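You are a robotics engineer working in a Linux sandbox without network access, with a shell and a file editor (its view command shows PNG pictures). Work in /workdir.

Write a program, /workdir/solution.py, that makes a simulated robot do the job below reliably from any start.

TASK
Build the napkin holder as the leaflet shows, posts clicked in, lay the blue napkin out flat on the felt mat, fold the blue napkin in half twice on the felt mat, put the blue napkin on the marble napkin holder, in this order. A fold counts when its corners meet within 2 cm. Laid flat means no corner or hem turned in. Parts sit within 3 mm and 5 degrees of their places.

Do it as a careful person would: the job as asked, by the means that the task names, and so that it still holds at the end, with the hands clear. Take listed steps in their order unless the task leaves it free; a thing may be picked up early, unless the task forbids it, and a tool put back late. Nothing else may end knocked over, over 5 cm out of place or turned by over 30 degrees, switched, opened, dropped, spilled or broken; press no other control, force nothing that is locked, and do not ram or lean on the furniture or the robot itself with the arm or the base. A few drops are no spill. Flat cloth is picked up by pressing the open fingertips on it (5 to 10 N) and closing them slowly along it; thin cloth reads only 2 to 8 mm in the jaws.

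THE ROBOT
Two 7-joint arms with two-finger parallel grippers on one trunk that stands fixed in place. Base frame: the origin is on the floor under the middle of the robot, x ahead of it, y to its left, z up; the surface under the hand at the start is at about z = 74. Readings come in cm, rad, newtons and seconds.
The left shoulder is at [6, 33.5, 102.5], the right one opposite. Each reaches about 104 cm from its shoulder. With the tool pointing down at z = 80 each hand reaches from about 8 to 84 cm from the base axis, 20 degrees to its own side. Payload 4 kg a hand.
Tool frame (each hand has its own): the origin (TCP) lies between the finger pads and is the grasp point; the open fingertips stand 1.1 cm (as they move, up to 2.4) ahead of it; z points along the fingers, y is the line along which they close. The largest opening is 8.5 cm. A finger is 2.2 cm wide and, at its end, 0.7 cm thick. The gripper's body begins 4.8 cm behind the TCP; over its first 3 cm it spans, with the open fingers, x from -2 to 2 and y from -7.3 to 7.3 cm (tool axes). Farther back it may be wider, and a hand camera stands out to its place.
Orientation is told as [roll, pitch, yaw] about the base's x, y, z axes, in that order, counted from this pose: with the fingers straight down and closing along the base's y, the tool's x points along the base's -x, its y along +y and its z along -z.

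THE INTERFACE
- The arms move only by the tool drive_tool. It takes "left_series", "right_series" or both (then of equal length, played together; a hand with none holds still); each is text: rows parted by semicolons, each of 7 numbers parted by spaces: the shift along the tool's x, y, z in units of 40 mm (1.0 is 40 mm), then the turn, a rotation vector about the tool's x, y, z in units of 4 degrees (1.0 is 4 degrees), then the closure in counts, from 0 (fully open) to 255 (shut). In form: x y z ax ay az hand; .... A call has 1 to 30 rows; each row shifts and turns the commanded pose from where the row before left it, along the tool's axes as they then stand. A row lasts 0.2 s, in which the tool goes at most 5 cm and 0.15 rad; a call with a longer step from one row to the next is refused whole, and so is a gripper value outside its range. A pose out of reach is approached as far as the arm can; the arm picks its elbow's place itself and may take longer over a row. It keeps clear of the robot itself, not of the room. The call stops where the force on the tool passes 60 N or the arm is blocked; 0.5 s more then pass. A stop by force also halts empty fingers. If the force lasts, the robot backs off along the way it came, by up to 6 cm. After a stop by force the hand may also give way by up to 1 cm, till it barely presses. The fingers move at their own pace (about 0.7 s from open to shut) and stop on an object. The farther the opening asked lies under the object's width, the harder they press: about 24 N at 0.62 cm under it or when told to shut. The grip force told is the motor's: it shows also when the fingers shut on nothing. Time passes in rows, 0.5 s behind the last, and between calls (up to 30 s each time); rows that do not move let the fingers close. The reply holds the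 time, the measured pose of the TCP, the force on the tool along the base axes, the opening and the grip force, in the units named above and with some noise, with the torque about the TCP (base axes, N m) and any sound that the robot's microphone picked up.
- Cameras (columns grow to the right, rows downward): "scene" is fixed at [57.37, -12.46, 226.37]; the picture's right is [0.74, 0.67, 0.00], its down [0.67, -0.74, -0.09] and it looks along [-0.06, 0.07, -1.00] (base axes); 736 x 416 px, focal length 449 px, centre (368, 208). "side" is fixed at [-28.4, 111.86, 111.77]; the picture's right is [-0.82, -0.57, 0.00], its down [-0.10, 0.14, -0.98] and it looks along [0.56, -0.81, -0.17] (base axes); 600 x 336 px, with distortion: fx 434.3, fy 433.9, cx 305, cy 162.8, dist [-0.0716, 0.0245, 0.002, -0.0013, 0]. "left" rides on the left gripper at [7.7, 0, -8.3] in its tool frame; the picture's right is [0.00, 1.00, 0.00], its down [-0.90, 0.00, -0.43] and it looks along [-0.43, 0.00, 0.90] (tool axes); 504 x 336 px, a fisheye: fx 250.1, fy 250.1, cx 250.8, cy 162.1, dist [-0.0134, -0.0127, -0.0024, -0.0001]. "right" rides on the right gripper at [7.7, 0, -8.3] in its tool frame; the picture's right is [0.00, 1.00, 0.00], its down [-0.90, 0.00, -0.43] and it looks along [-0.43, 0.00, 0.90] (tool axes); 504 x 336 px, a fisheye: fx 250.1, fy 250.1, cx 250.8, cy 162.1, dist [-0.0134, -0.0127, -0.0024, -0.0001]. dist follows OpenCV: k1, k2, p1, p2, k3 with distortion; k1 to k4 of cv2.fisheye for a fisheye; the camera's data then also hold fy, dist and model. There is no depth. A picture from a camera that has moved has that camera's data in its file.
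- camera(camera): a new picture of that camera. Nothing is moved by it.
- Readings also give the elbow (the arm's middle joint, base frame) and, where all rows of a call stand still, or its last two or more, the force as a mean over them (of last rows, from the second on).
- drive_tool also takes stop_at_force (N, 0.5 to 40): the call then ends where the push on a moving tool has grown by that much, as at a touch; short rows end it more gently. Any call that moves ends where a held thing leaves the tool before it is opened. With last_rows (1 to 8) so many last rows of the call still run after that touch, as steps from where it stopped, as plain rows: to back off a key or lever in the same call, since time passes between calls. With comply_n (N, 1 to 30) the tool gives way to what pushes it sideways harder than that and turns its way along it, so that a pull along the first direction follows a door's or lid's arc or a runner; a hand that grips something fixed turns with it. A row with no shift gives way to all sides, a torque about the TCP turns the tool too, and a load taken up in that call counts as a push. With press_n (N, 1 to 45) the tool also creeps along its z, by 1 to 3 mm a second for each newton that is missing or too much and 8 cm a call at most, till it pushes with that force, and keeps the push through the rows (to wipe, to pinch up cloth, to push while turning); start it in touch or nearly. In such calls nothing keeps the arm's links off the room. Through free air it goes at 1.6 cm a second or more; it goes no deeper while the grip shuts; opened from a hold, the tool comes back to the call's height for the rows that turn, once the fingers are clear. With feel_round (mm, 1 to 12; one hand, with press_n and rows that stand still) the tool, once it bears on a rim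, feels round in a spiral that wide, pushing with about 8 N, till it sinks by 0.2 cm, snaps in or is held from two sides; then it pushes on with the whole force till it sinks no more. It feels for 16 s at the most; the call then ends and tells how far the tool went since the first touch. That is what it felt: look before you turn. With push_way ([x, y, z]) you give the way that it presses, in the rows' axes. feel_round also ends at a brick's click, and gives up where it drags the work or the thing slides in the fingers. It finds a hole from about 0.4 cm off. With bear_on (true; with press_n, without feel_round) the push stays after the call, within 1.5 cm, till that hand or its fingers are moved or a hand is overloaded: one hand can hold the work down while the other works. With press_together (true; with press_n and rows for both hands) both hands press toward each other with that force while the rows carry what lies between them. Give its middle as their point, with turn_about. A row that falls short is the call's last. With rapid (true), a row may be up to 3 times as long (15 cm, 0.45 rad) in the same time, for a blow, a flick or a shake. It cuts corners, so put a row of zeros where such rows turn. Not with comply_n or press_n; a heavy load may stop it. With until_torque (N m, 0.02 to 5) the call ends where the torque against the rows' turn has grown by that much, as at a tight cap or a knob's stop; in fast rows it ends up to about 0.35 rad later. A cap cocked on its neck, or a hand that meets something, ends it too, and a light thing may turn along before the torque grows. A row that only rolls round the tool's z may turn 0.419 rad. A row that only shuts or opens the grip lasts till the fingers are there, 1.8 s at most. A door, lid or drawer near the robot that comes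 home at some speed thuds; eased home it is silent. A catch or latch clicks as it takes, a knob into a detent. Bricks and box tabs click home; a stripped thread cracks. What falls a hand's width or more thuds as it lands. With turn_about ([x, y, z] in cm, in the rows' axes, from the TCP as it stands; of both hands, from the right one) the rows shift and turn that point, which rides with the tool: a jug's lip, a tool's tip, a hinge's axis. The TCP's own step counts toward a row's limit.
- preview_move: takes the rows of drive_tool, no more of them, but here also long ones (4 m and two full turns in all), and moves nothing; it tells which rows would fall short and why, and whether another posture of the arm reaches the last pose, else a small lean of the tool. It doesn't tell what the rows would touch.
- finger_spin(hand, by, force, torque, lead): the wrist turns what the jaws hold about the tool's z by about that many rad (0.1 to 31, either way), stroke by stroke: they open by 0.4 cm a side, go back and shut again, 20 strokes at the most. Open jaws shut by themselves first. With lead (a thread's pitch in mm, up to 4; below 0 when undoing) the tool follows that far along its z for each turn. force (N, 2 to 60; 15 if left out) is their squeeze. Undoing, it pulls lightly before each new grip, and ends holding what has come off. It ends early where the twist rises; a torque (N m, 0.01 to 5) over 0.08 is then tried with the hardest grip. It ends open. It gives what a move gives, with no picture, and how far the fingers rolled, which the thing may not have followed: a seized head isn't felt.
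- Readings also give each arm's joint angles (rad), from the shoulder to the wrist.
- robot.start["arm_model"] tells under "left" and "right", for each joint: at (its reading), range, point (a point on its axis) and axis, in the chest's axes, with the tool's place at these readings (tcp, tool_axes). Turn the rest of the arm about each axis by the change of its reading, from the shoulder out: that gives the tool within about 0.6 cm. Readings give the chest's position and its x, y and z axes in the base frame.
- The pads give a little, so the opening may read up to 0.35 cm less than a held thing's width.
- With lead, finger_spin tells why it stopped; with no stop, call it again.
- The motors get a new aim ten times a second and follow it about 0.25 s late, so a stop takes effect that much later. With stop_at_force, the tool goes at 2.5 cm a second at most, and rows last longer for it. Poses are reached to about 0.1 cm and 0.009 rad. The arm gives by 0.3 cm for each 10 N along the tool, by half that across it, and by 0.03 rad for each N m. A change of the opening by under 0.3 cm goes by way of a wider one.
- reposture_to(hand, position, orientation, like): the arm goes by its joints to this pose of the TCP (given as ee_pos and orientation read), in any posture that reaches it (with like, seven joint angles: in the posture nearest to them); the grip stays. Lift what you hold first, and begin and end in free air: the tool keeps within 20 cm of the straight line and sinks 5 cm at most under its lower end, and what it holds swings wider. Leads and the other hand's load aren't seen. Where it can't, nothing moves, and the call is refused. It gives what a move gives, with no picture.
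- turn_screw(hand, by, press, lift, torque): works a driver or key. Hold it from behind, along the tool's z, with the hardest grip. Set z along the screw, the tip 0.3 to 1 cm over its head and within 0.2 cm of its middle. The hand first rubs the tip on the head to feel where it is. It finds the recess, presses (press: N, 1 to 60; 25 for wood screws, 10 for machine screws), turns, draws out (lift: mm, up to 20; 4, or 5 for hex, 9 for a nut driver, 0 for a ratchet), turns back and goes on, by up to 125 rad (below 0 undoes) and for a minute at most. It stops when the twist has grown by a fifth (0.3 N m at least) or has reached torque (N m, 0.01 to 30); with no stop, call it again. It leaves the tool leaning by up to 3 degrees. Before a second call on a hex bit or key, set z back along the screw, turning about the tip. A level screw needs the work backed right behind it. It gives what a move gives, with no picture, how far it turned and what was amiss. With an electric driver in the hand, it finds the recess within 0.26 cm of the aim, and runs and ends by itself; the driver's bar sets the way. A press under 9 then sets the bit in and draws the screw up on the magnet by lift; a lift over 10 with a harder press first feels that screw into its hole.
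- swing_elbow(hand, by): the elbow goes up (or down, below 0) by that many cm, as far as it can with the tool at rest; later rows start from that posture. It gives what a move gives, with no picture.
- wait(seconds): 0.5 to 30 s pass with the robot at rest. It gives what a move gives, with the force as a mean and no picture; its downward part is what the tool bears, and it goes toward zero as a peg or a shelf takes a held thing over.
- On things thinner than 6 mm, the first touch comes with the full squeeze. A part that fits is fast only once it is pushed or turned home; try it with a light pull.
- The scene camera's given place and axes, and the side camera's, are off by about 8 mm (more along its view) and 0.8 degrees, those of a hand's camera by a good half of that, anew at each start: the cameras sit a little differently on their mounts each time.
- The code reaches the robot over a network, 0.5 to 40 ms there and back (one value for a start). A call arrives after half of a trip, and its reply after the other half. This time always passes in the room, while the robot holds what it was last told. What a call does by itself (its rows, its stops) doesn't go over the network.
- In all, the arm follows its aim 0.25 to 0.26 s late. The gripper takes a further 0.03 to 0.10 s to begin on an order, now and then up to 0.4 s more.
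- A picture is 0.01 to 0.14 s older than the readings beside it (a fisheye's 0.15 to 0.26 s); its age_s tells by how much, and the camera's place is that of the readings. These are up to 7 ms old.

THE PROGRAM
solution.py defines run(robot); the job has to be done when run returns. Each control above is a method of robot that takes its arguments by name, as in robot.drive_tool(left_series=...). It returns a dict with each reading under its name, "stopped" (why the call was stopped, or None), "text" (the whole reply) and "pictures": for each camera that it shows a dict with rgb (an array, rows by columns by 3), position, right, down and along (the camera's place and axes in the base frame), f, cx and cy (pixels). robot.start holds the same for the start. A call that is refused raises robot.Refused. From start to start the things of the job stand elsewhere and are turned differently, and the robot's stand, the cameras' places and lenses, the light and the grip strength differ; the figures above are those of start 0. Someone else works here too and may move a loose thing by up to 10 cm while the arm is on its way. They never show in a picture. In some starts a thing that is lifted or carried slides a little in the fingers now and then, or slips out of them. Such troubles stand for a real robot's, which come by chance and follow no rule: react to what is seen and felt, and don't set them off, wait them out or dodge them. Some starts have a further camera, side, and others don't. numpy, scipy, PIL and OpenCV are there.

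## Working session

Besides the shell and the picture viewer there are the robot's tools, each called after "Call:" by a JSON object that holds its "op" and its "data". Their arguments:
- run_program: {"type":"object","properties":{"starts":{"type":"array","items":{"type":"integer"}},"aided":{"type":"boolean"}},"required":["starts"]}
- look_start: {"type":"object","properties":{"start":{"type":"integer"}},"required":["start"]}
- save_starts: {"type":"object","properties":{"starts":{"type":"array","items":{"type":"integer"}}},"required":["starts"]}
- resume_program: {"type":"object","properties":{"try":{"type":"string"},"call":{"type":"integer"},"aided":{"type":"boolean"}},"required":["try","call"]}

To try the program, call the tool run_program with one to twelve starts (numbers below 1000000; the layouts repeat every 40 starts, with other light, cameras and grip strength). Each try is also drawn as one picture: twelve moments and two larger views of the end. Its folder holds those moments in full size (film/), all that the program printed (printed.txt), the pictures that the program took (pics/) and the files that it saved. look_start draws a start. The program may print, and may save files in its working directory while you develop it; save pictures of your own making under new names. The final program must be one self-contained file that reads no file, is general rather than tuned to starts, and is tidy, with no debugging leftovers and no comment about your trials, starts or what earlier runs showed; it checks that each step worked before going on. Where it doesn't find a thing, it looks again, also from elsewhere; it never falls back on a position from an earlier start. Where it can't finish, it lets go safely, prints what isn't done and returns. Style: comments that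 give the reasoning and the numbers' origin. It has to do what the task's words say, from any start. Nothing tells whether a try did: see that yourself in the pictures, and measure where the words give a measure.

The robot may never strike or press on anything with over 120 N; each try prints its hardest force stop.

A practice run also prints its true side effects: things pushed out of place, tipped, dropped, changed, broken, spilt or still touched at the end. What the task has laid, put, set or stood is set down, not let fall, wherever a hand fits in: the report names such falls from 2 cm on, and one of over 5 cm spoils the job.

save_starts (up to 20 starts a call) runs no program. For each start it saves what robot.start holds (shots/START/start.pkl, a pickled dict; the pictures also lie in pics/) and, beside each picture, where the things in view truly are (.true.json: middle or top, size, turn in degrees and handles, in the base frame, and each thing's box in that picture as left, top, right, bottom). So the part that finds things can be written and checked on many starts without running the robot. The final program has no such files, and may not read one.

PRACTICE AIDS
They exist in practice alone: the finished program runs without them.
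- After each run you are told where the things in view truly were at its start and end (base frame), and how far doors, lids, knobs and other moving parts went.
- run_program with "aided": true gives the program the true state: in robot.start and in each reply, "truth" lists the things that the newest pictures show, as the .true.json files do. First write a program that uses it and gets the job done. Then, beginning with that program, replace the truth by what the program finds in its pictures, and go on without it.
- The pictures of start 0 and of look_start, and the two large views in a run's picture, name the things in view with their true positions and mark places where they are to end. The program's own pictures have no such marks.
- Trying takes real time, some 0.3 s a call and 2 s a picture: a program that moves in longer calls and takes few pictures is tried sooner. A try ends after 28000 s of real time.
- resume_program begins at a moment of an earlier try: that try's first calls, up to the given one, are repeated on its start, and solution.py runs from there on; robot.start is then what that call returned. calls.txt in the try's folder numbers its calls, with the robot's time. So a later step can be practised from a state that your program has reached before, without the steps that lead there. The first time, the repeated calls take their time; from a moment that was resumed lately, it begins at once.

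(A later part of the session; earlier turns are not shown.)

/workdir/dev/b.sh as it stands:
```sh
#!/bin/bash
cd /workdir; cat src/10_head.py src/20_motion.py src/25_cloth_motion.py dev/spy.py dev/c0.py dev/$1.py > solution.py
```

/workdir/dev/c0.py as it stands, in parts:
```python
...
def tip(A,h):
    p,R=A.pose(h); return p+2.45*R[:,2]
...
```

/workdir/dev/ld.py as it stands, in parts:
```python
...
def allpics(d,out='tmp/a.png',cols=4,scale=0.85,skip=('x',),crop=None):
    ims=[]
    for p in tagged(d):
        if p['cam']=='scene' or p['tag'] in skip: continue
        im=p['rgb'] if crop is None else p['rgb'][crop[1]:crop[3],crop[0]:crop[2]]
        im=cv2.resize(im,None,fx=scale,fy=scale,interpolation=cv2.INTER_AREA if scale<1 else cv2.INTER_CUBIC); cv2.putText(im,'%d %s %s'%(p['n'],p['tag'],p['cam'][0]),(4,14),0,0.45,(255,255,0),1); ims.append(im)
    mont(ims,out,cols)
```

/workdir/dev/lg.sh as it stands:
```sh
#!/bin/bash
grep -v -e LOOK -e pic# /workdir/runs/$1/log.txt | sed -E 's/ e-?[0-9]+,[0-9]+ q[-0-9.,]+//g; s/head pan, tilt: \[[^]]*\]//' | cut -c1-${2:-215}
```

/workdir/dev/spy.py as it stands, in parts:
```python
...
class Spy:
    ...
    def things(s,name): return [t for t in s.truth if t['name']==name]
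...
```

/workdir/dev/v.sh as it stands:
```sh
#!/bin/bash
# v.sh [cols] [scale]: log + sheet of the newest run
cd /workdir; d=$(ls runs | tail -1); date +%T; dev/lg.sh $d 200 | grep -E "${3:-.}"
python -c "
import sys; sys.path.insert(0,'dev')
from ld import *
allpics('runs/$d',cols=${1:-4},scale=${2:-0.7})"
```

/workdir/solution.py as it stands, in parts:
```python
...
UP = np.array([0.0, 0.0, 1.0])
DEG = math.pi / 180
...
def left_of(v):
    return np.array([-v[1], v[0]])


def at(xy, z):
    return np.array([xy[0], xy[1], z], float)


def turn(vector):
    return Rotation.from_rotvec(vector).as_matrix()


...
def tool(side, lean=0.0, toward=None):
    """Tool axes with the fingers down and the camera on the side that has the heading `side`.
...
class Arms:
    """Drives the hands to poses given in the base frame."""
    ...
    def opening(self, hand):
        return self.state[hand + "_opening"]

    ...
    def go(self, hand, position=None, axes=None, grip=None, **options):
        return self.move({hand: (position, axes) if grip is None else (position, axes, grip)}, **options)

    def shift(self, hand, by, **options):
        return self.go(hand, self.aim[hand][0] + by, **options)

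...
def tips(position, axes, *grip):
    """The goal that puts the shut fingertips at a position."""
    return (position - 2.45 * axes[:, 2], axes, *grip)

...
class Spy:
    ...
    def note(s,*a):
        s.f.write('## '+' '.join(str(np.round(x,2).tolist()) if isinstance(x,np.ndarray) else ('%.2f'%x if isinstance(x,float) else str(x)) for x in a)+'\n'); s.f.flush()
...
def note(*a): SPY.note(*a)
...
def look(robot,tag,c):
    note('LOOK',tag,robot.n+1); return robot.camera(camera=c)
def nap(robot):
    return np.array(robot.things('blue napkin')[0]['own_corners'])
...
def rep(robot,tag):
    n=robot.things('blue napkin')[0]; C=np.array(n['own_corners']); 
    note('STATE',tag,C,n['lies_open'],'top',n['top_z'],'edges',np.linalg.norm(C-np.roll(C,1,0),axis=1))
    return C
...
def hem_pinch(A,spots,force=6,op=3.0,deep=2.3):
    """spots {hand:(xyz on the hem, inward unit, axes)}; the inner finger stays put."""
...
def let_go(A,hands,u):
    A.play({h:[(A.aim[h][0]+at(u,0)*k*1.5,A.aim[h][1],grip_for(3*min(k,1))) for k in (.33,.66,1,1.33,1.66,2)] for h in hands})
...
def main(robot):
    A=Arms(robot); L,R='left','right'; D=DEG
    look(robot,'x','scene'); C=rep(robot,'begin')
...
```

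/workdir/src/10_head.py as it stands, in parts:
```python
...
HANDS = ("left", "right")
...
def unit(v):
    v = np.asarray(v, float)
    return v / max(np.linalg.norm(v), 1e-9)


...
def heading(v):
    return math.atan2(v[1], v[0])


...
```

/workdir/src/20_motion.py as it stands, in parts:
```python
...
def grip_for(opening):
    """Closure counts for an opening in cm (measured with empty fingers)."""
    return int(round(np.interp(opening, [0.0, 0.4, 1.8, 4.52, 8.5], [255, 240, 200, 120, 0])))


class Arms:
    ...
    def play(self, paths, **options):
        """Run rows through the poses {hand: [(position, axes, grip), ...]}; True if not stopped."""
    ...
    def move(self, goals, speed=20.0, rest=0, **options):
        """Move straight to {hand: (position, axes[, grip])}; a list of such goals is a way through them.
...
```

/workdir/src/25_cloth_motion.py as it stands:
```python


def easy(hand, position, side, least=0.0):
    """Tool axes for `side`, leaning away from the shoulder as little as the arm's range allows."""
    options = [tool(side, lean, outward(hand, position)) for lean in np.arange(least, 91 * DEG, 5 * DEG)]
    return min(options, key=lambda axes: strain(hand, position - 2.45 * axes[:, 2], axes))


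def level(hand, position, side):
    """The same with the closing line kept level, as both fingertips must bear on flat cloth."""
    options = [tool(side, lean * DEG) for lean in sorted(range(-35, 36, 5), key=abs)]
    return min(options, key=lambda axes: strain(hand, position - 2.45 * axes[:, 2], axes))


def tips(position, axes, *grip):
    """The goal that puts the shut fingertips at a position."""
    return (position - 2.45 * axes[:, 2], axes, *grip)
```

View /workdir/tmp/a.png

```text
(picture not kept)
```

```bash
cd /workdir && cat > dev/c12.py <<'E'
def main(robot):
    A=Arms(robot); L,R='left','right'; D=DEG
    look(robot,'x','scene'); C=rep(robot,'begin')
    for h,p,u,(al,op,deep,f) in ((L,(59.5,15.6),(0,-1),TR[0]),(R,(60.2,-20.85),(0,1),TR[1]),(R,(62.4,-9),(-1,0),TR[2]),(L,(62.4,4),(-1,0),TR[3])):
        u=np.array(u,float); p=np.array(p); sd=0 if u[0]==0 else (90*D if h==L else -90*D)
        ax=turn(-at(left_of(u),0)*al*D)@tool(sd)
        A.go(h,*tips(at(p,90),ax))
        hem_pinch(A,{h:(at(p,74.5),u,ax)},op=op,deep=deep,force=f)
        P=A.aim[h][0]
        A.go(h,P+UP*5+at(u,0)*3,speed=8,rest=1); look(robot,'a%g_o%g_f%g'%(al,op,f),h)
        note('TRIAL',al,op,deep,f,'o',A.opening(h),nap(robot)[:,2])
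        A.go(h,P-at(u,0)*1.0,speed=8); let_go(A,[h],-u*0.5); A.shift(h,UP*15); A.go(h,[45,30 if h==L else -30,100])
E
dev/b.sh c12; echo "TR=[(0,3.4,2.5,6),(2,3.4,2.5,8),(0,3.4,2.7,10),(2,4.5,3.8,10)]" >> solution.py
```

```text
(no output)
```

Call:
{"op": "resume_program", "data": {"try": "020_start1", "call": 208, "aided": true}}

```text
start 1: the program ran to its end; ended at 372 s after 49 calls; force stops 0; side effects: none; picture: runs/022_start1/film.png
truly, at the start (base frame, cm): brass rail middle [63.0, -22.7, 75.0], turned -171.0 degrees; brass rail middle [56.7, -2.1, 75.0], turned -150.0 degrees; brass post middle [78.1, -34.2, 78.3], turned 89.0 degrees; brass post middle [78.0, -39.7, 78.3], turned 89.0 degrees; brass post middle [77.9, -45.2, 78.3], turned 89.0 degrees; brass post middle [77.9, -50.7, 78.3], turned 89.0 degrees; blue napkin middle [71.1, 32.0, 75.9], its own corners [[64.8, 30.7, 74.3], [72.5, 20.6, 74.2], [68.6, 38.1, 77.1], [67.8, 43.5, 74.1]], 19% lying open; felt mat top [62.8, -3.0, 74.5], turned -90.0 degrees; marble napkin holder top [58.5, -40.0, 75.5], turned -90.0 degrees; napkin holder middle [58.5, -40.0, 75.4], turned -90.0 degrees; post block middle [78.0, -42.4, 74.8], turned -1.0 degrees; napkin holder leaflet middle [92.9, -33.1, 87.3], turned -93.0 degrees
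truly, at the end (base frame, cm): brass rail middle [58.4, -44.1, 76.1], turned 180.0 degrees; brass rail middle [58.4, -35.9, 76.1], turned -180.0 degrees; brass post middle [78.1, -34.2, 78.3], turned 89.0 degrees; brass post middle [78.0, -39.7, 78.3], turned 89.0 degrees; brass post middle [77.9, -45.2, 78.3], turned 89.0 degrees; brass post middle [77.9, -50.7, 78.3], turned 89.0 degrees; blue napkin middle [54.9, -2.9, 75.0], its own corners [[65.7, 10.3, 74.6], [62.7, -20.0, 74.6], [62.8, -19.4, 74.9], [60.6, 10.6, 74.5]], 45% lying open; felt mat top [62.8, -3.0, 74.5], turned -90.0 degrees; marble napkin holder top [58.5, -40.0, 75.5], turned -90.0 degrees; napkin holder middle [58.5, -40.0, 75.4], turned -90.0 degrees; post block middle [78.0, -42.4, 74.8], turned -1.0 degrees
```

```bash
cd /workdir && dev/v.sh 2 1.1 'TRIAL|press|short|AT'
```

```text
23:06:23
## STATE begin [[61.1, 15.6, 74.7], [61.8, -20.8, 74.8], [62.4, -20.9, 74.7], [62.4, 15.6, 74.6]] 0.50 top 76.00 edges [1.3, 36.41, 0.62, 36.5]
6 306.1 (15) drive {'press_n': 6} | L [59.68, 13.54, 77.08] [-0.2, 0.0, 179.8] F[-1.4, 2.1, 7.2] o0.41/4 
## TRIAL 0 3.40 2.50 6 o 0.14 [79.9, 74.8, 74.7, 74.7]
18 324.6 (61) drive {'press_n': 8} | R [60.34, -18.82, 77.08] [-1.8, 0.3, 179.9] F[0.0, -4.2, 7.9] o0.16/30 
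## TRIAL 2 3.40 2.50 8 o 0.16 [74.8, 79.5, 75.7, 74.8]
30 343.2 (101) drive {'press_n': 10} | R [60.17, -8.86, 77.05] [-0.4, -0.3, 89.9] F[2.1, -1.1, 9.3] o0.22/30 
## TRIAL 0 3.40 2.70 10 o 0.22 [74.6, 74.7, 75.2, 74.8]
42 362.0 (139) drive {'press_n': 10} | L [59.38, 3.83, 77.03] [-1.6, -0.4, -89.9] F[3.5, -0.5, 7.0] o0.23/30 
## TRIAL 2 4.50 3.80 10 o 0.23 [76.9, 74.6, 74.8, 76.1]
```

View /workdir/tmp/a.png

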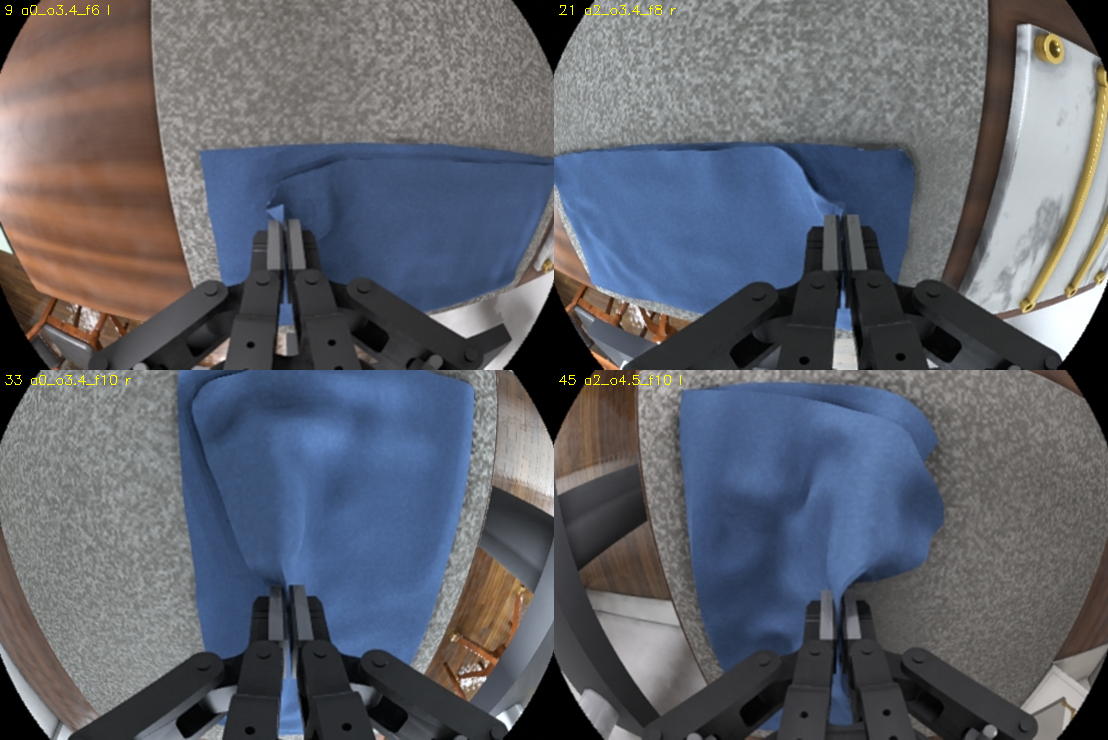

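```bash
cd /workdir && cat >> dev/c0.py <<'E'
def hem_pinch3(A,spots,force=10):
    """spots {hand:(xyz on the hem, inward unit, axes, opening)}; the inner finger stays put."""
    P={h:p+at(u,0)*(op/2-0.7) for h,(p,u,ax,op) in spots.items()}
    A.move({h:tips(P[h]+UP*5,ax,grip_for(op)) for h,(p,u,ax,op) in spots.items()})
    A.move({h:tips(P[h]+UP*1.1,ax) for h,(p,u,ax,op) in spots.items()},speed=10)
    for h,(p,u,ax,op) in spots.items(): A.go(h,*tips(P[h]-UP*1.0,ax),speed=3,stop_at_force=3)
    ks=np.r_[0,0,np.linspace(0,1,11)[1:]]
    A.play({h:[(A.aim[h][0]+at(u,0)*k*op/2*0.9,A.aim[h][1],grip_for(op*(1-k))) for k in ks] for h,(p,u,ax,op) in spots.items()},press_n=force)
    A.move({h:(A.aim[h][0]+UP*0.45,None) for h in spots},rest=2)
E
cat > dev/c11.py <<'E'
def main(robot):
    A=Arms(robot); L,R='left','right'; D=DEG
    look(robot,'x','scene'); mx,my,_=robot.things('felt mat')[0]['top']
    C=rep(robot,'begin')
    o=np.argsort(C[:,1]); a=C[o[:2],:2].mean(0); b=C[o[2:],:2].mean(0)
    u=unit(b-a); w=-left_of(u); sd=heading(w)
    P={R:a-w*1.7,L:a-w*16.0}; Q={R:b-w*1.7-u*3.3,L:b-w*16.0-u*2.2}
    ax={R:tool(sd,0*D),L:tool(sd,28*D)}
    rl={R:turn(-at(left_of(u),0)*2*D)@ax[R],L:ax[L]}
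    A.go(R,*tips(at(P[R]+(0,-10),95),rl[R]))
    A.go(L,*tips(at(P[L]+(0,10),90),rl[L]))
    A.move({h:tips(at(P[h],88),rl[h]) for h in HANDS})
    hem_pinch3(A,{h:(at(P[h],74.5 if h==R else 75.1),u,rl[h],4.7 if h==R else 3.4) for h in HANDS})
    for h in HANDS: look(robot,'pinched2',h)
    rep(robot,'pinched2')
    P={h:tip(A,h) for h in HANDS}
    W=[{h:tips(at(P[h][:2]+(Q[h]-P[h][:2])*k,P[h][2]-0.3+z),ax[h]) for h in HANDS} for k,z in ((.04,3),(.25,8),(.5,10),(.75,5),(.92,1.7),(1,.85))]
    A.move(W[:2],speed=10)
    for h in HANDS: look(robot,'mid2',h)
    rep(robot,'mid')
    A.move(W[2:],speed=10)
    for h in HANDS: look(robot,'down2',h)
    rep(robot,'down2'); note('DOWN AT',robot.n)
    A.play({h:[(A.aim[h][0]+at(u,0)*k*1.5,A.aim[h][1],grip_for(3*min(k,1))) for k in (.33,.66,1,1.33,1.66,2,2.4,2.8,3.2)] for h in HANDS})
    A.move({h:(A.aim[h][0]+UP*6-at(u,0)*2,None) for h in HANDS},rest=2)
    for h in HANDS: look(robot,'up2',h)
    A.go(L,[35,40,100],tool(0))
    A.go(R,[mx-18,my+2,94],tool(0,20*D),0,rest=2); look(robot,'f2',R)
    C=rep(robot,'f2'); note('F2 AT',robot.n)
E
dev/b.sh c11
```

```text
(no output)
```

Call:
{"op": "resume_program", "data": {"try": "020_start1", "call": 208, "aided": true}}

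```text
start 1: the program ran to its end; ended at 330 s after 25 calls; force stops 0; side effects: none; picture: runs/023_start1/film.png
truly, at the start (base frame, cm): brass rail middle [63.0, -22.7, 75.0], turned -171.0 degrees; brass rail middle [56.7, -2.1, 75.0], turned -150.0 degrees; brass post middle [78.1, -34.2, 78.3], turned 89.0 degrees; brass post middle [78.0, -39.7, 78.3], turned 89.0 degrees; brass post middle [77.9, -45.2, 78.3], turned 89.0 degrees; brass post middle [77.9, -50.7, 78.3], turned 89.0 degrees; blue napkin middle [71.1, 32.0, 75.9], its own corners [[64.8, 30.7, 74.3], [72.5, 20.6, 74.2], [68.6, 38.1, 77.1], [67.8, 43.5, 74.1]], 19% lying open; felt mat top [62.8, -3.0, 74.5], turned -90.0 degrees; marble napkin holder top [58.5, -40.0, 75.5], turned -90.0 degrees; napkin holder middle [58.5, -40.0, 75.4], turned -90.0 degrees; post block middle [78.0, -42.4, 74.8], turned -1.0 degrees; napkin holder leaflet middle [92.9, -33.1, 87.3], turned -93.0 degrees
truly, at the end (base frame, cm): brass rail middle [58.4, -44.1, 76.1], turned 180.0 degrees; brass rail middle [58.4, -35.9, 76.1], turned -180.0 degrees; brass post middle [78.1, -34.2, 78.3], turned 89.0 degrees; brass post middle [78.0, -39.7, 78.3], turned 89.0 degrees; brass post middle [77.9, -45.2, 78.3], turned 89.0 degrees; brass post middle [77.9, -50.7, 78.3], turned 89.0 degrees; blue napkin middle [53.1, 6.4, 75.0], its own corners [[62.2, 15.4, 74.7], [60.7, 15.3, 76.4], [48.5, 3.0, 75.2], [62.4, 15.6, 74.6]], 26% lying open; felt mat top [62.8, -3.0, 74.5], turned -90.0 degrees; marble napkin holder top [58.5, -40.0, 75.5], turned -90.0 degrees
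```

```bash
cd /workdir && dev/v.sh 3 0.8 'STATE|press|short|AT'; tail -1 runs/023*/calls.txt
```

```text
23:08:53
## STATE begin [[61.1, 15.6, 74.7], [61.8, -20.8, 74.8], [62.4, -20.9, 74.7], [62.4, 15.6, 74.6]] 0.50 top 76.00 edges [1.3, 36.41, 0.62, 36.5]
9 310.8 (22) drive {'press_n': 10} | L [45.42, -18.98, 77.23] [0.5, 28.5, -179.1] F[2.1, -3.2, 9.6] o0.27/6 | R [60.57, -17.64, 77.07] [-2.1, 0.4, -179.5] F[-1.9, -4.8, 10.2] o0.62/4 
## STATE pinched2 [[62.1, 15.2, 74.7], [61.4, -17.3, 74.7], [61.5, -18.3, 74.7], [62.4, 15.6, 74.6]] 0.48 top 76.20 edges [0.51, 32.51, 1.0, 33.91]
## STATE mid [[62.1, 15.2, 74.7], [61.1, -9.6, 82.2], [57.4, -19.6, 74.6], [62.4, 15.6, 74.6]] 0.43 top 83.70 edges [0.51, 25.93, 13.09, 35.55]
## STATE down2 [[62.2, 15.4, 74.7], [60.9, 12.4, 75.4], [50.3, -0.2, 76.1], [62.4, 15.6, 74.6]] 0.26 top 78.00 edges [0.3, 3.34, 16.48, 19.96]
## DOWN AT 18
## STATE f2 [[62.2, 15.4, 74.7], [60.7, 15.3, 76.4], [48.5, 3.0, 75.2], [62.4, 15.6, 74.6]] 0.26 top 78.00 edges [0.3, 2.27, 17.37, 18.77]
## F2 AT 25
233 330.4 s camera
```

View /workdir/tmp/a.png

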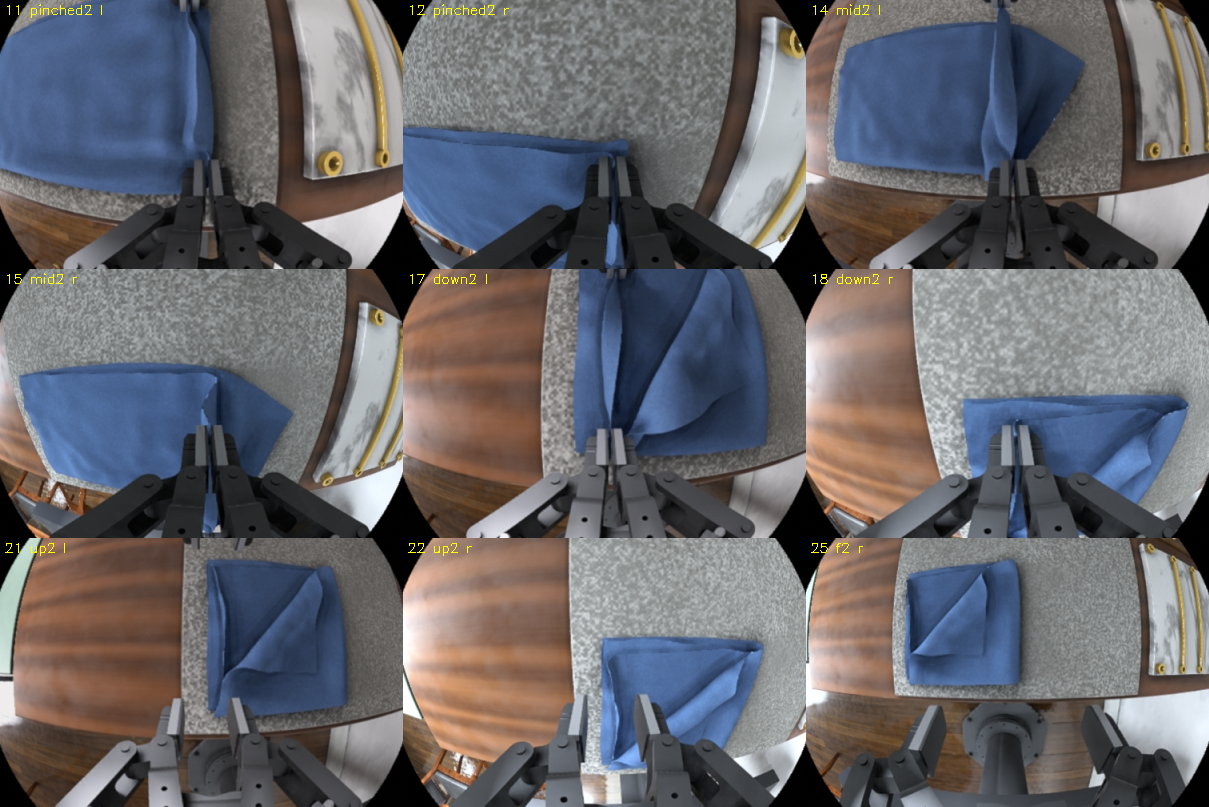

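```bash
cd /workdir && cat > dev/c12.py <<'E'
def main(robot):
    A=Arms(robot); L,R='left','right'; D=DEG
    look(robot,'x','scene'); C=rep(robot,'begin')
    S={L:((59.7,15.6),(0,-1),TR[0]),R:((60.5,-20.85),(0,1),TR[1])}
    ax={};P={};U={}
    for h,(p,u,(al,op,deep,f)) in S.items():
        U[h]=at(u,0); ax[h]=turn(-at(left_of(u),0)*al*D)@tool(0); P[h]=at(p,74.5)+U[h]*(deep-op/2)
    A.move({h:tips(P[h]+UP*8,ax[h],grip_for(S[h][2][1])) for h in S})
    A.move({h:tips(P[h]+UP*0.8,ax[h]) for h in S},speed=10)
    for h in S: A.go(h,*tips(P[h]-UP*1.0,ax[h]),speed=3,stop_at_force=3)
    f=TR[0][3]
    A.move({h:(None,None) for h in S},rest=3,press_n=f); note('TQ',[robot.state[h+'_torque'] for h in S])
    k0=0
    for ks,ff in (((.12,.25,.37,.5,.5),f),((.6,.7,.8,.9,1,1),6)):
        A.play({h:[(A.aim[h][0]+U[h]*(k-k0)*S[h][2][1]/2*0.95,A.aim[h][1],grip_for(S[h][2][1]*(1-k))) for k in ks] for h in S},press_n=ff); k0=ks[-1]
        note('TQ',[robot.state[h+'_torque'] for h in S])
        for h in S: look(robot,'k%g'%k0,h)
        rep(robot,'k')
    A.move({h:(A.aim[h][0]+UP*0.3,None) for h in S},rest=2)
    A.move({h:(A.aim[h][0]+UP*5+U[h]*3,None) for h in S},speed=8)
    for h in S: look(robot,'up',h)
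    rep(robot,'up')
E
dev/b.sh c12; echo "TR=[(1,3.4,2.8,22),(1,4.0,3.4,22)]" >> solution.py
cat > dev/vz.sh <<'E'
#!/bin/bash
cd /workdir; d=$(ls runs | tail -1); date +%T; dev/lg.sh $d 220 | grep -E "${3:-.}"
python -c "
import sys; sys.path.insert(0,'dev')
from ld import *
allpics('runs/$d',cols=${1:-4},scale=${2:-2},crop=(150,100,350,270))"
E
chmod +x dev/vz.sh
```

```text
(no output)
```

Call:
{"op": "resume_program", "data": {"try": "020_start1", "call": 208, "aided": true}}

```text
start 1: the program ran to its end; ended at 313 s after 16 calls; force stops 0; side effects: nh napkin is still touched; picture: runs/024_start1/film.png
truly, at the start (base frame, cm): brass rail middle [63.0, -22.7, 75.0], turned -171.0 degrees; brass rail middle [56.7, -2.1, 75.0], turned -150.0 degrees; brass post middle [78.1, -34.2, 78.3], turned 89.0 degrees; brass post middle [78.0, -39.7, 78.3], turned 89.0 degrees; brass post middle [77.9, -45.2, 78.3], turned 89.0 degrees; brass post middle [77.9, -50.7, 78.3], turned 89.0 degrees; blue napkin middle [71.1, 32.0, 75.9], its own corners [[64.8, 30.7, 74.3], [72.5, 20.6, 74.2], [68.6, 38.1, 77.1], [67.8, 43.5, 74.1]], 19% lying open; felt mat top [62.8, -3.0, 74.5], turned -90.0 degrees; marble napkin holder top [58.5, -40.0, 75.5], turned -90.0 degrees; napkin holder middle [58.5, -40.0, 75.4], turned -90.0 degrees; post block middle [78.0, -42.4, 74.8], turned -1.0 degrees; napkin holder leaflet middle [92.9, -33.1, 87.3], turned -93.0 degrees
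truly, at the end (base frame, cm): brass rail middle [58.4, -44.1, 76.1], turned 180.0 degrees; brass rail middle [58.4, -35.9, 76.1], turned -180.0 degrees; brass post middle [78.1, -34.2, 78.3], turned 89.0 degrees; brass post middle [78.0, -39.7, 78.3], turned 89.0 degrees; brass post middle [77.9, -45.2, 78.3], turned 89.0 degrees; brass post middle [77.9, -50.7, 78.3], turned 89.0 degrees; blue napkin middle [54.0, -2.2, 75.6], its own corners [[61.5, 10.1, 79.9], [61.5, -14.8, 81.6], [61.9, -16.0, 79.8], [62.1, 15.2, 74.7]], 44% lying open; felt mat top [62.8, -3.0, 74.5], turned -90.0 degrees; marble napkin holder top [58.5, -40.0, 75.5], turned -90.0 degrees; napkin holder middle [58.5, -40.0, 75.4], turned -90.0 degrees; post block middle [78.0, -42.4, 74.8], turned -1.0 degrees; napkin holder leaflet middle [92.9, -33.1, 87.3], turned -93.0 degrees
```

```bash
cd /workdir && dev/vz.sh 3 2.2 'STATE|TQ|press|short|AT'
```

```text
23:12:51
## STATE begin [[61.1, 15.6, 74.7], [61.8, -20.8, 74.8], [62.4, -20.9, 74.7], [62.4, 15.6, 74.6]] 0.50 top 76.00 edges [1.3, 36.41, 0.62, 36.5]
6 306.9 (13) drive {'press_n': 22} | L [59.91, 14.39, 76.85] [1.3, 0.3, 179.9] F[-6.5, 0.7, 21.9] o3.55/4 | R [60.61, -19.07, 76.8] [-1.3, 0.3, -179.8] F[-5.0, -1.1, 19.6] o4.19/4 
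## TQ [[0.03, 0.21, -0.03], [-0.01, 0.16, 0.05]]
7 308.4 (18) drive {'press_n': 22} | L [59.95, 13.49, 76.96] [1.6, 0.4, 179.8] F[-5.9, 1.1, 22.8] o1.77/4 | R [60.78, -17.98, 76.95] [-1.5, 0.6, -179.5] F[-3.4, -0.3, 21.0] o2.06/3 
## TQ [[-0.16, 0.17, -0.07], [0.14, 0.12, 0.02]]
## STATE k [[61.5, 14.3, 74.6], [61.9, -18.8, 76.4], [62.2, -18.9, 74.5], [62.0, 14.3, 74.5]] 0.48 top 76.40 edges [0.51, 33.15, 1.93, 33.2]
10 310.7 (28) drive {'press_n': 6} | L [59.95, 13.09, 77.07] [1.0, 0.2, -179.7] F[0.3, 1.5, 5.4] o0.17/17 | R [60.72, -17.44, 77.07] [-1.0, 0.4, -180.0] F[-0.4, -3.2, 7.0] o1.11/28 
## TQ [[0.02, -0.03, 0.03], [-0.01, 0.03, -0.02]]
## STATE k [[61.7, 13.1, 74.9], [61.8, -17.9, 76.5], [62.1, -18.1, 74.6], [61.9, 13.9, 74.6]] 0.47 top 76.90 edges [0.88, 31.04, 1.93, 32.0]
## STATE up [[61.5, 10.1, 79.9], [61.5, -14.8, 81.6], [61.9, -16.0, 79.8], [62.1, 15.2, 74.7]] 0.44 top 81.90 edges [7.31, 24.96, 2.2, 31.61]
```

View /workdir/tmp/a.png

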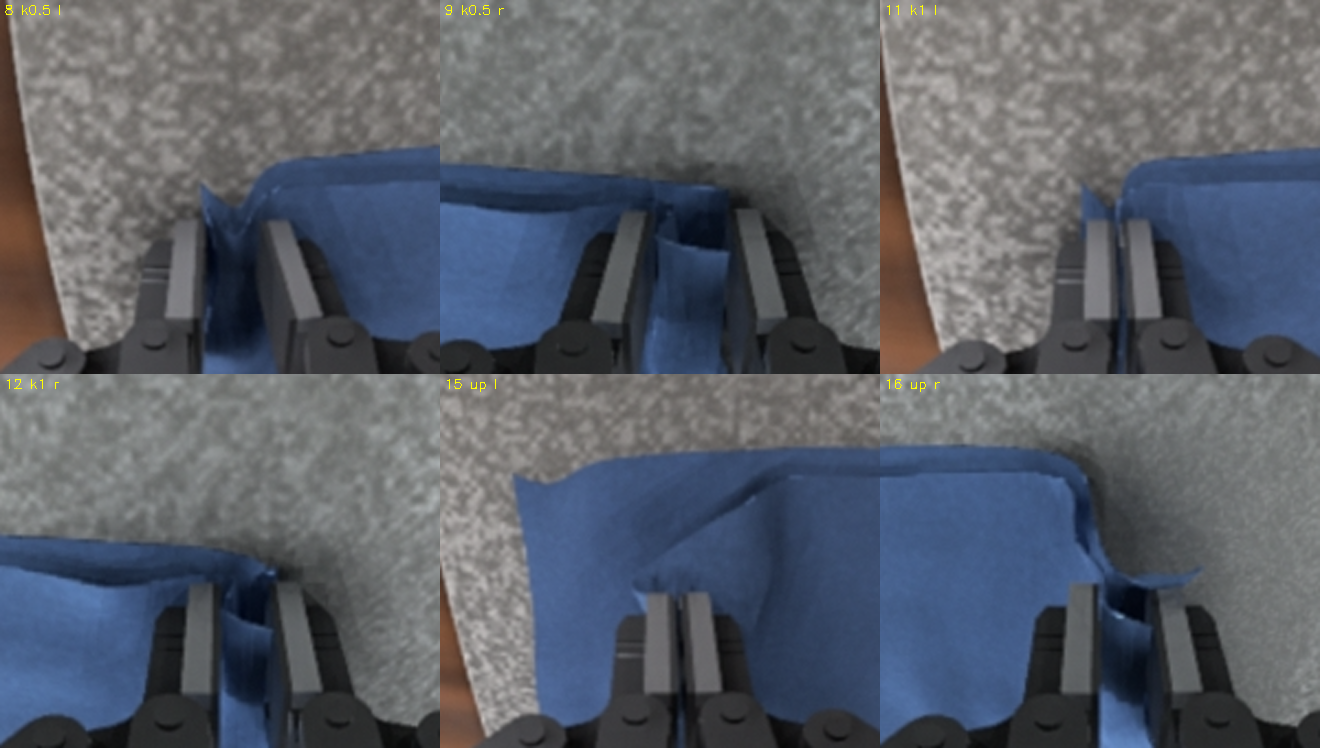

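```bash
cd /workdir && dev/b.sh c12; echo "TR=[(1,4.7,4.1,20),(1,5.0,4.4,20)]" >> solution.py
```

```text
(no output)
```

Call:
{"op": "resume_program", "data": {"try": "020_start1", "call": 208, "aided": true}}

```text
start 1: the program ran to its end; ended at 313 s after 16 calls; force stops 0; side effects: nh napkin is still touched; picture: runs/025_start1/film.png
truly, at the start (base frame, cm): brass rail middle [63.0, -22.7, 75.0], turned -171.0 degrees; brass rail middle [56.7, -2.1, 75.0], turned -150.0 degrees; brass post middle [78.1, -34.2, 78.3], turned 89.0 degrees; brass post middle [78.0, -39.7, 78.3], turned 89.0 degrees; brass post middle [77.9, -45.2, 78.3], turned 89.0 degrees; brass post middle [77.9, -50.7, 78.3], turned 89.0 degrees; blue napkin middle [71.1, 32.0, 75.9], its own corners [[64.8, 30.7, 74.3], [72.5, 20.6, 74.2], [68.6, 38.1, 77.1], [67.8, 43.5, 74.1]], 19% lying open; felt mat top [62.8, -3.0, 74.5], turned -90.0 degrees; marble napkin holder top [58.5, -40.0, 75.5], turned -90.0 degrees; napkin holder middle [58.5, -40.0, 75.4], turned -90.0 degrees; post block middle [78.0, -42.4, 74.8], turned -1.0 degrees; napkin holder leaflet middle [92.9, -33.1, 87.3], turned -93.0 degrees
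truly, at the end (base frame, cm): brass rail middle [58.4, -44.1, 76.1], turned 180.0 degrees; brass rail middle [58.4, -35.9, 76.1], turned -180.0 degrees; brass post middle [78.1, -34.2, 78.3], turned 89.0 degrees; brass post middle [78.0, -39.7, 78.3], turned 89.0 degrees; brass post middle [77.9, -45.2, 78.3], turned 89.0 degrees; brass post middle [77.9, -50.7, 78.3], turned 89.0 degrees; blue napkin middle [53.9, -2.7, 75.7], its own corners [[61.3, 8.9, 80.0], [61.6, -13.7, 80.0], [62.1, -19.5, 75.8], [62.1, 9.6, 79.6]], 43% lying open; felt mat top [62.8, -3.0, 74.5], turned -90.0 degrees; marble napkin holder top [58.5, -40.0, 75.5], turned -90.0 degrees; napkin holder middle [58.5, -40.0, 75.4], turned -90.0 degrees; post block middle [78.0, -42.4, 74.8], turned -1.0 degrees; napkin holder leaflet middle [92.9, -33.1, 87.3], turned -93.0 degrees
```

```bash
cd /workdir && dev/vz.sh 3 2.2 'STATE|TQ|press|short|AT'
```

```text
23:15:13
## STATE begin [[61.1, 15.6, 74.7], [61.8, -20.8, 74.8], [62.4, -20.9, 74.7], [62.4, 15.6, 74.6]] 0.50 top 76.00 edges [1.3, 36.41, 0.62, 36.5]
6 305.8 (10) drive {'press_n': 20} | L [59.66, 13.7, 76.67] [1.0, 0.2, 179.9] F[-6.9, 1.1, 20.8] o4.84/6 | R [60.58, -18.57, 76.59] [-1.1, 0.2, -179.8] F[-5.8, -2.3, 19.7] o5.24/6 
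## TQ [[0.08, 0.16, -0.04], [-0.09, 0.21, 0.01]]
7 307.8 (16) drive {'press_n': 20} | L [59.75, 12.51, 76.92] [1.5, 0.2, 179.7] F[-5.3, 0.1, 21.0] o2.57/3 | R [60.74, -17.36, 76.94] [-1.8, 0.5, -179.7] F[-5.2, -2.1, 18.9] o2.45/4 
## TQ [[0.03, 0.13, 0.11], [0.15, 0.15, 0.1]]
## STATE k [[61.4, 13.5, 75.0], [61.9, -18.4, 75.0], [62.6, -18.4, 74.6], [62.2, 13.9, 75.0]] 0.48 top 76.50 edges [0.89, 31.9, 0.81, 32.3]
10 309.6 (22) drive {'press_n': 6} | L [59.76, 11.92, 77.05] [0.9, 0.4, -179.7] F[0.1, 2.0, 5.7] o0.75/9 | R [60.7, -16.49, 77.08] [-1.0, 0.3, 179.9] F[0.8, -3.2, 4.8] o1.00/28 
## TQ [[0.0, -0.01, 0.04], [-0.04, 0.02, -0.01]]
## STATE k [[61.4, 12.2, 75.1], [61.8, -16.8, 75.0], [62.5, -16.7, 74.9], [62.1, 12.9, 75.0]] 0.47 top 76.70 edges [0.99, 29.0, 0.71, 29.6]
## STATE up [[61.3, 8.9, 80.0], [61.6, -13.7, 80.0], [62.1, -19.5, 75.8], [62.1, 9.6, 79.6]] 0.43 top 81.70 edges [1.14, 22.6, 7.18, 29.35]
```

View /workdir/tmp/a.png

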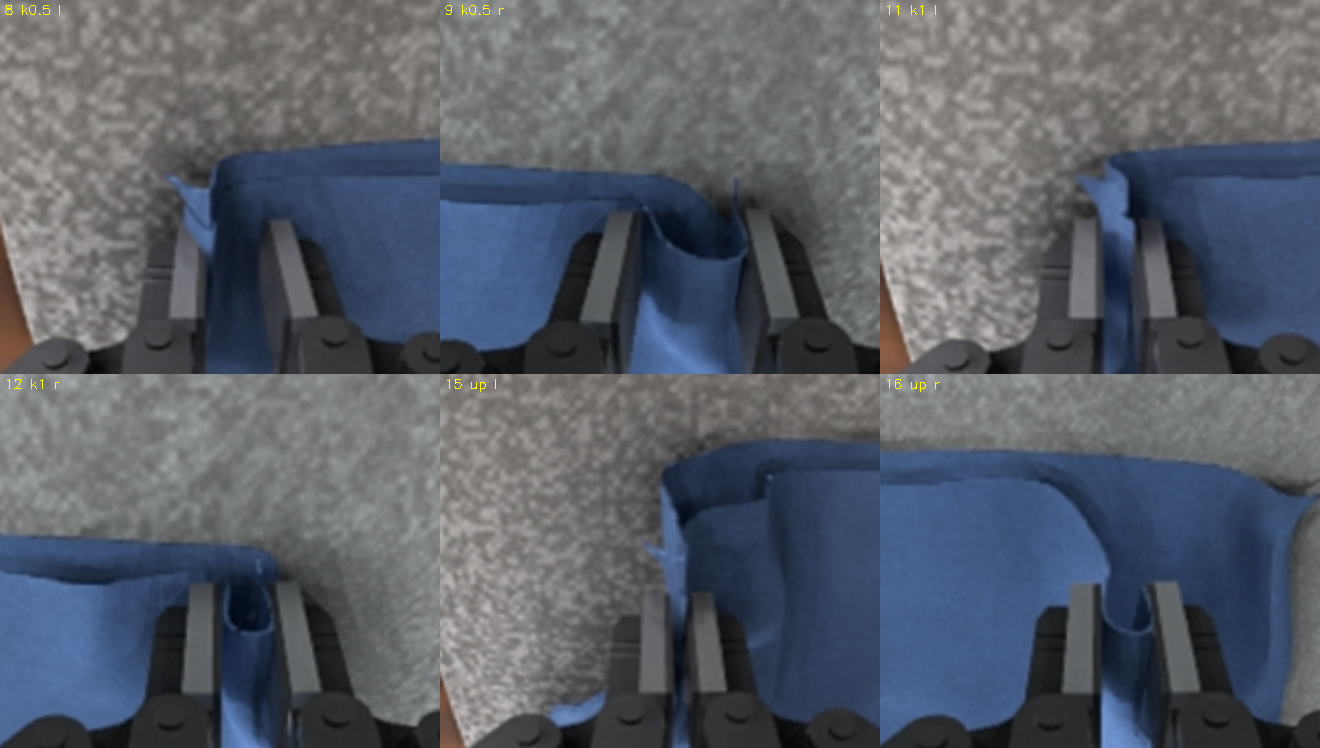

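```bash
cd /workdir && cat > dev/c13.py <<'E'
def main(robot):
    A=Arms(robot); L,R='left','right'; D=DEG
    look(robot,'x','scene'); mx,my,_=robot.things('felt mat')[0]['top']
    C=rep(robot,'begin')
    o=np.argsort(C[:,1]); a=C[o[:2],:2].mean(0); b=C[o[2:],:2].mean(0)
    u=unit(b-a); w=-left_of(u); sd=heading(w)
    P={R:a-w*1.5,L:a-w*16.3}; Q={R:b-w*1.5-u*1.6,L:b-w*16.3-u*2.0}
    ax={R:tool(sd,0*D),L:tool(sd,28*D)}
    rl={R:turn(-at(left_of(u),0)*-0.5*D)@ax[R],L:ax[L]}
    A.go(R,*tips(at(P[R]+(0,-10),95),rl[R]))
    A.go(L,*tips(at(P[L]+(0,10),90),rl[L]))
    A.move({h:tips(at(P[h],88),rl[h]) for h in HANDS})
    hem_pinch3(A,{h:(at(P[h],74.5 if h==R else 75.1),u,rl[h],3.0 if h==R else 3.4) for h in HANDS},force=7)
    for h in HANDS: look(robot,'pinched2',h)
    rep(robot,'pinched2')
    P={h:tip(A,h) for h in HANDS}
    W=[{h:tips(at(P[h][:2]+(Q[h]-P[h][:2])*k,P[h][2]-0.3+z),ax[h]) for h in HANDS} for k,z in ((.04,3),(.25,8),(.5,10),(.75,5),(.92,1.5),(1,.6))]
    A.move(W,speed=10)
    rep(robot,'down2'); note('DOWN AT',robot.n)
    let_go(A,HANDS,u)
    A.move({h:(A.aim[h][0]+UP*6-at(u,0)*2,None) for h in HANDS},rest=2)
    for h in HANDS: look(robot,'up2',h)
    A.go(L,[35,40,100],tool(0))
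    A.go(R,[mx-16,my+7,86],tool(0,20*D),0,rest=2); look(robot,'flap',R)
    C=rep(robot,'flap'); note('FLAP AT',robot.n)
    k=np.argmin(C[:,1]); c=C[k,:2]; goal=np.delete(C,k,0)[:,:2].mean(0); d=unit(goal-c)
    S=tool(heading(d)-90*D)
    A.go(R,*tips(at(c,84),S,0),rest=2); look(robot,'flap2',R)
    hem_pinch3(A,{R:(at(c,75.0),d,turn(-at(left_of(d),0)*-1*D)@S,3.6)},force=5); look(robot,'pinched3',R); rep(robot,'pinched3')
    P=tip(A,R); Q=goal-d*2.4
    A.move([{R:tips(at(P[:2]+(Q-P[:2])*k,P[2]-0.3+z),S)} for k,z in ((.04,2),(.25,5),(.5,6),(.75,4),(.92,1.5),(1,.6))],speed=8)
    look(robot,'down3',R); rep(robot,'down3')
    let_go(A,[R],d)
    A.shift(R,UP*6-at(d,0)*2,rest=2); look(robot,'up3',R)
    A.go(R,[mx-16,my+7,88],tool(0,20*D),0,rest=2); look(robot,'f2',R)
    C=rep(robot,'f2'); note('F2 AT',robot.n)
E
dev/b.sh c13
```

```text
(no output)
```

Call:
{"op": "resume_program", "data": {"try": "020_start1", "call": 208, "aided": true}}

```text
start 1: the program ran to its end; ended at 342 s after 35 calls; force stops 0; side effects: none; picture: runs/026_start1/film.png
truly, at the start (base frame, cm): brass rail middle [63.0, -22.7, 75.0], turned -171.0 degrees; brass rail middle [56.7, -2.1, 75.0], turned -150.0 degrees; brass post middle [78.1, -34.2, 78.3], turned 89.0 degrees; brass post middle [78.0, -39.7, 78.3], turned 89.0 degrees; brass post middle [77.9, -45.2, 78.3], turned 89.0 degrees; brass post middle [77.9, -50.7, 78.3], turned 89.0 degrees; blue napkin middle [71.1, 32.0, 75.9], its own corners [[64.8, 30.7, 74.3], [72.5, 20.6, 74.2], [68.6, 38.1, 77.1], [67.8, 43.5, 74.1]], 19% lying open; felt mat top [62.8, -3.0, 74.5], turned -90.0 degrees; marble napkin holder top [58.5, -40.0, 75.5], turned -90.0 degrees; napkin holder middle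 [58.5, -40.0, 75.4], turned -90.0 degrees; post block middle [78.0, -42.4, 74.8], turned -1.0 degrees; napkin holder leaflet middle [92.9, -33.1, 87.3], turned -93.0 degrees
truly, at the end (base frame, cm): brass rail middle [58.4, -44.1, 76.1], turned 180.0 degrees; brass rail middle [58.4, -35.9, 76.1], turned -180.0 degrees; brass post middle [78.1, -34.2, 78.3], turned 89.0 degrees; brass post middle [78.0, -39.7, 78.3], turned 89.0 degrees; brass post middle [77.9, -45.2, 78.3], turned 89.0 degrees; brass post middle [77.9, -50.7, 78.3], turned 89.0 degrees; blue napkin middle [53.8, -1.2, 74.9], its own corners [[60.9, 14.7, 74.7], [60.3, 2.3, 75.7], [61.3, -21.2, 75.1], [61.5, 15.2, 74.6]], 44% lying open; felt mat top [62.8, -3.0, 74.5], turned -90.0 degrees; marble napkin holder top [58.5, -40.0, 75.5], turned -90.0 degrees
```

```bash
cd /workdir && dev/v.sh 4 0.75 'STATE|press|short|AT'; tail -1 runs/026*/calls.txt
```

```text
23:18:42
## STATE begin [[61.1, 15.6, 74.7], [61.8, -20.8, 74.8], [62.4, -20.9, 74.7], [62.4, 15.6, 74.6]] 0.50 top 76.00 edges [1.3, 36.41, 0.62, 36.5]
9 311.2 (20) drive {'press_n': 7} | L [44.79, -18.95, 77.27] [1.0, 28.2, -179.1] F[0.8, -2.7, 6.3] o0.37/3 | R [60.8, -19.03, 77.08] [0.5, 0.0, -179.6] F[-1.2, -2.5, 6.9] o0.00/15 
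## STATE pinched2 [[60.6, 14.9, 74.7], [61.7, -19.9, 74.6], [62.1, -20.8, 74.5], [61.5, 15.2, 74.6]] 0.48 top 76.50 edges [0.95, 34.82, 0.99, 36.01]
## STATE down2 [[60.6, 14.9, 74.7], [60.5, -21.4, 74.8], [61.3, -21.3, 74.7], [61.5, 15.2, 74.6]] 0.48 top 77.00 edges [0.95, 36.3, 0.81, 36.5]
## DOWN AT 13
## STATE flap [[60.6, 14.9, 74.7], [60.6, -21.4, 74.9], [61.3, -21.3, 74.8], [61.5, 15.2, 74.6]] 0.48 top 76.70 edges [0.95, 36.3, 0.71, 36.5]
## FLAP AT 20
26 331.9 (54) drive {'press_n': 5} | R [60.63, -18.79, 77.07] [1.1, 0.0, 178.7] F[-1.7, -2.4, 5.6] o0.20/20 
## STATE pinched3 [[60.9, 14.6, 74.7], [60.1, -18.6, 75.9], [61.3, -21.2, 74.9], [61.5, 15.2, 74.6]] 0.48 top 76.70 edges [0.85, 33.23, 3.03, 36.4]
## STATE down3 [[60.9, 14.7, 74.7], [60.6, 0.7, 76.2], [61.3, -21.2, 75.0], [61.5, 15.2, 74.6]] 0.44 top 77.80 edges [0.79, 14.08, 21.94, 36.4]
## STATE f2 [[60.9, 14.7, 74.7], [60.3, 2.3, 75.7], [61.3, -21.2, 75.1], [61.5, 15.2, 74.6]] 0.44 top 77.70 edges [0.79, 12.45, 23.53, 36.4]
## F2 AT 35
243 342.2 s camera
```

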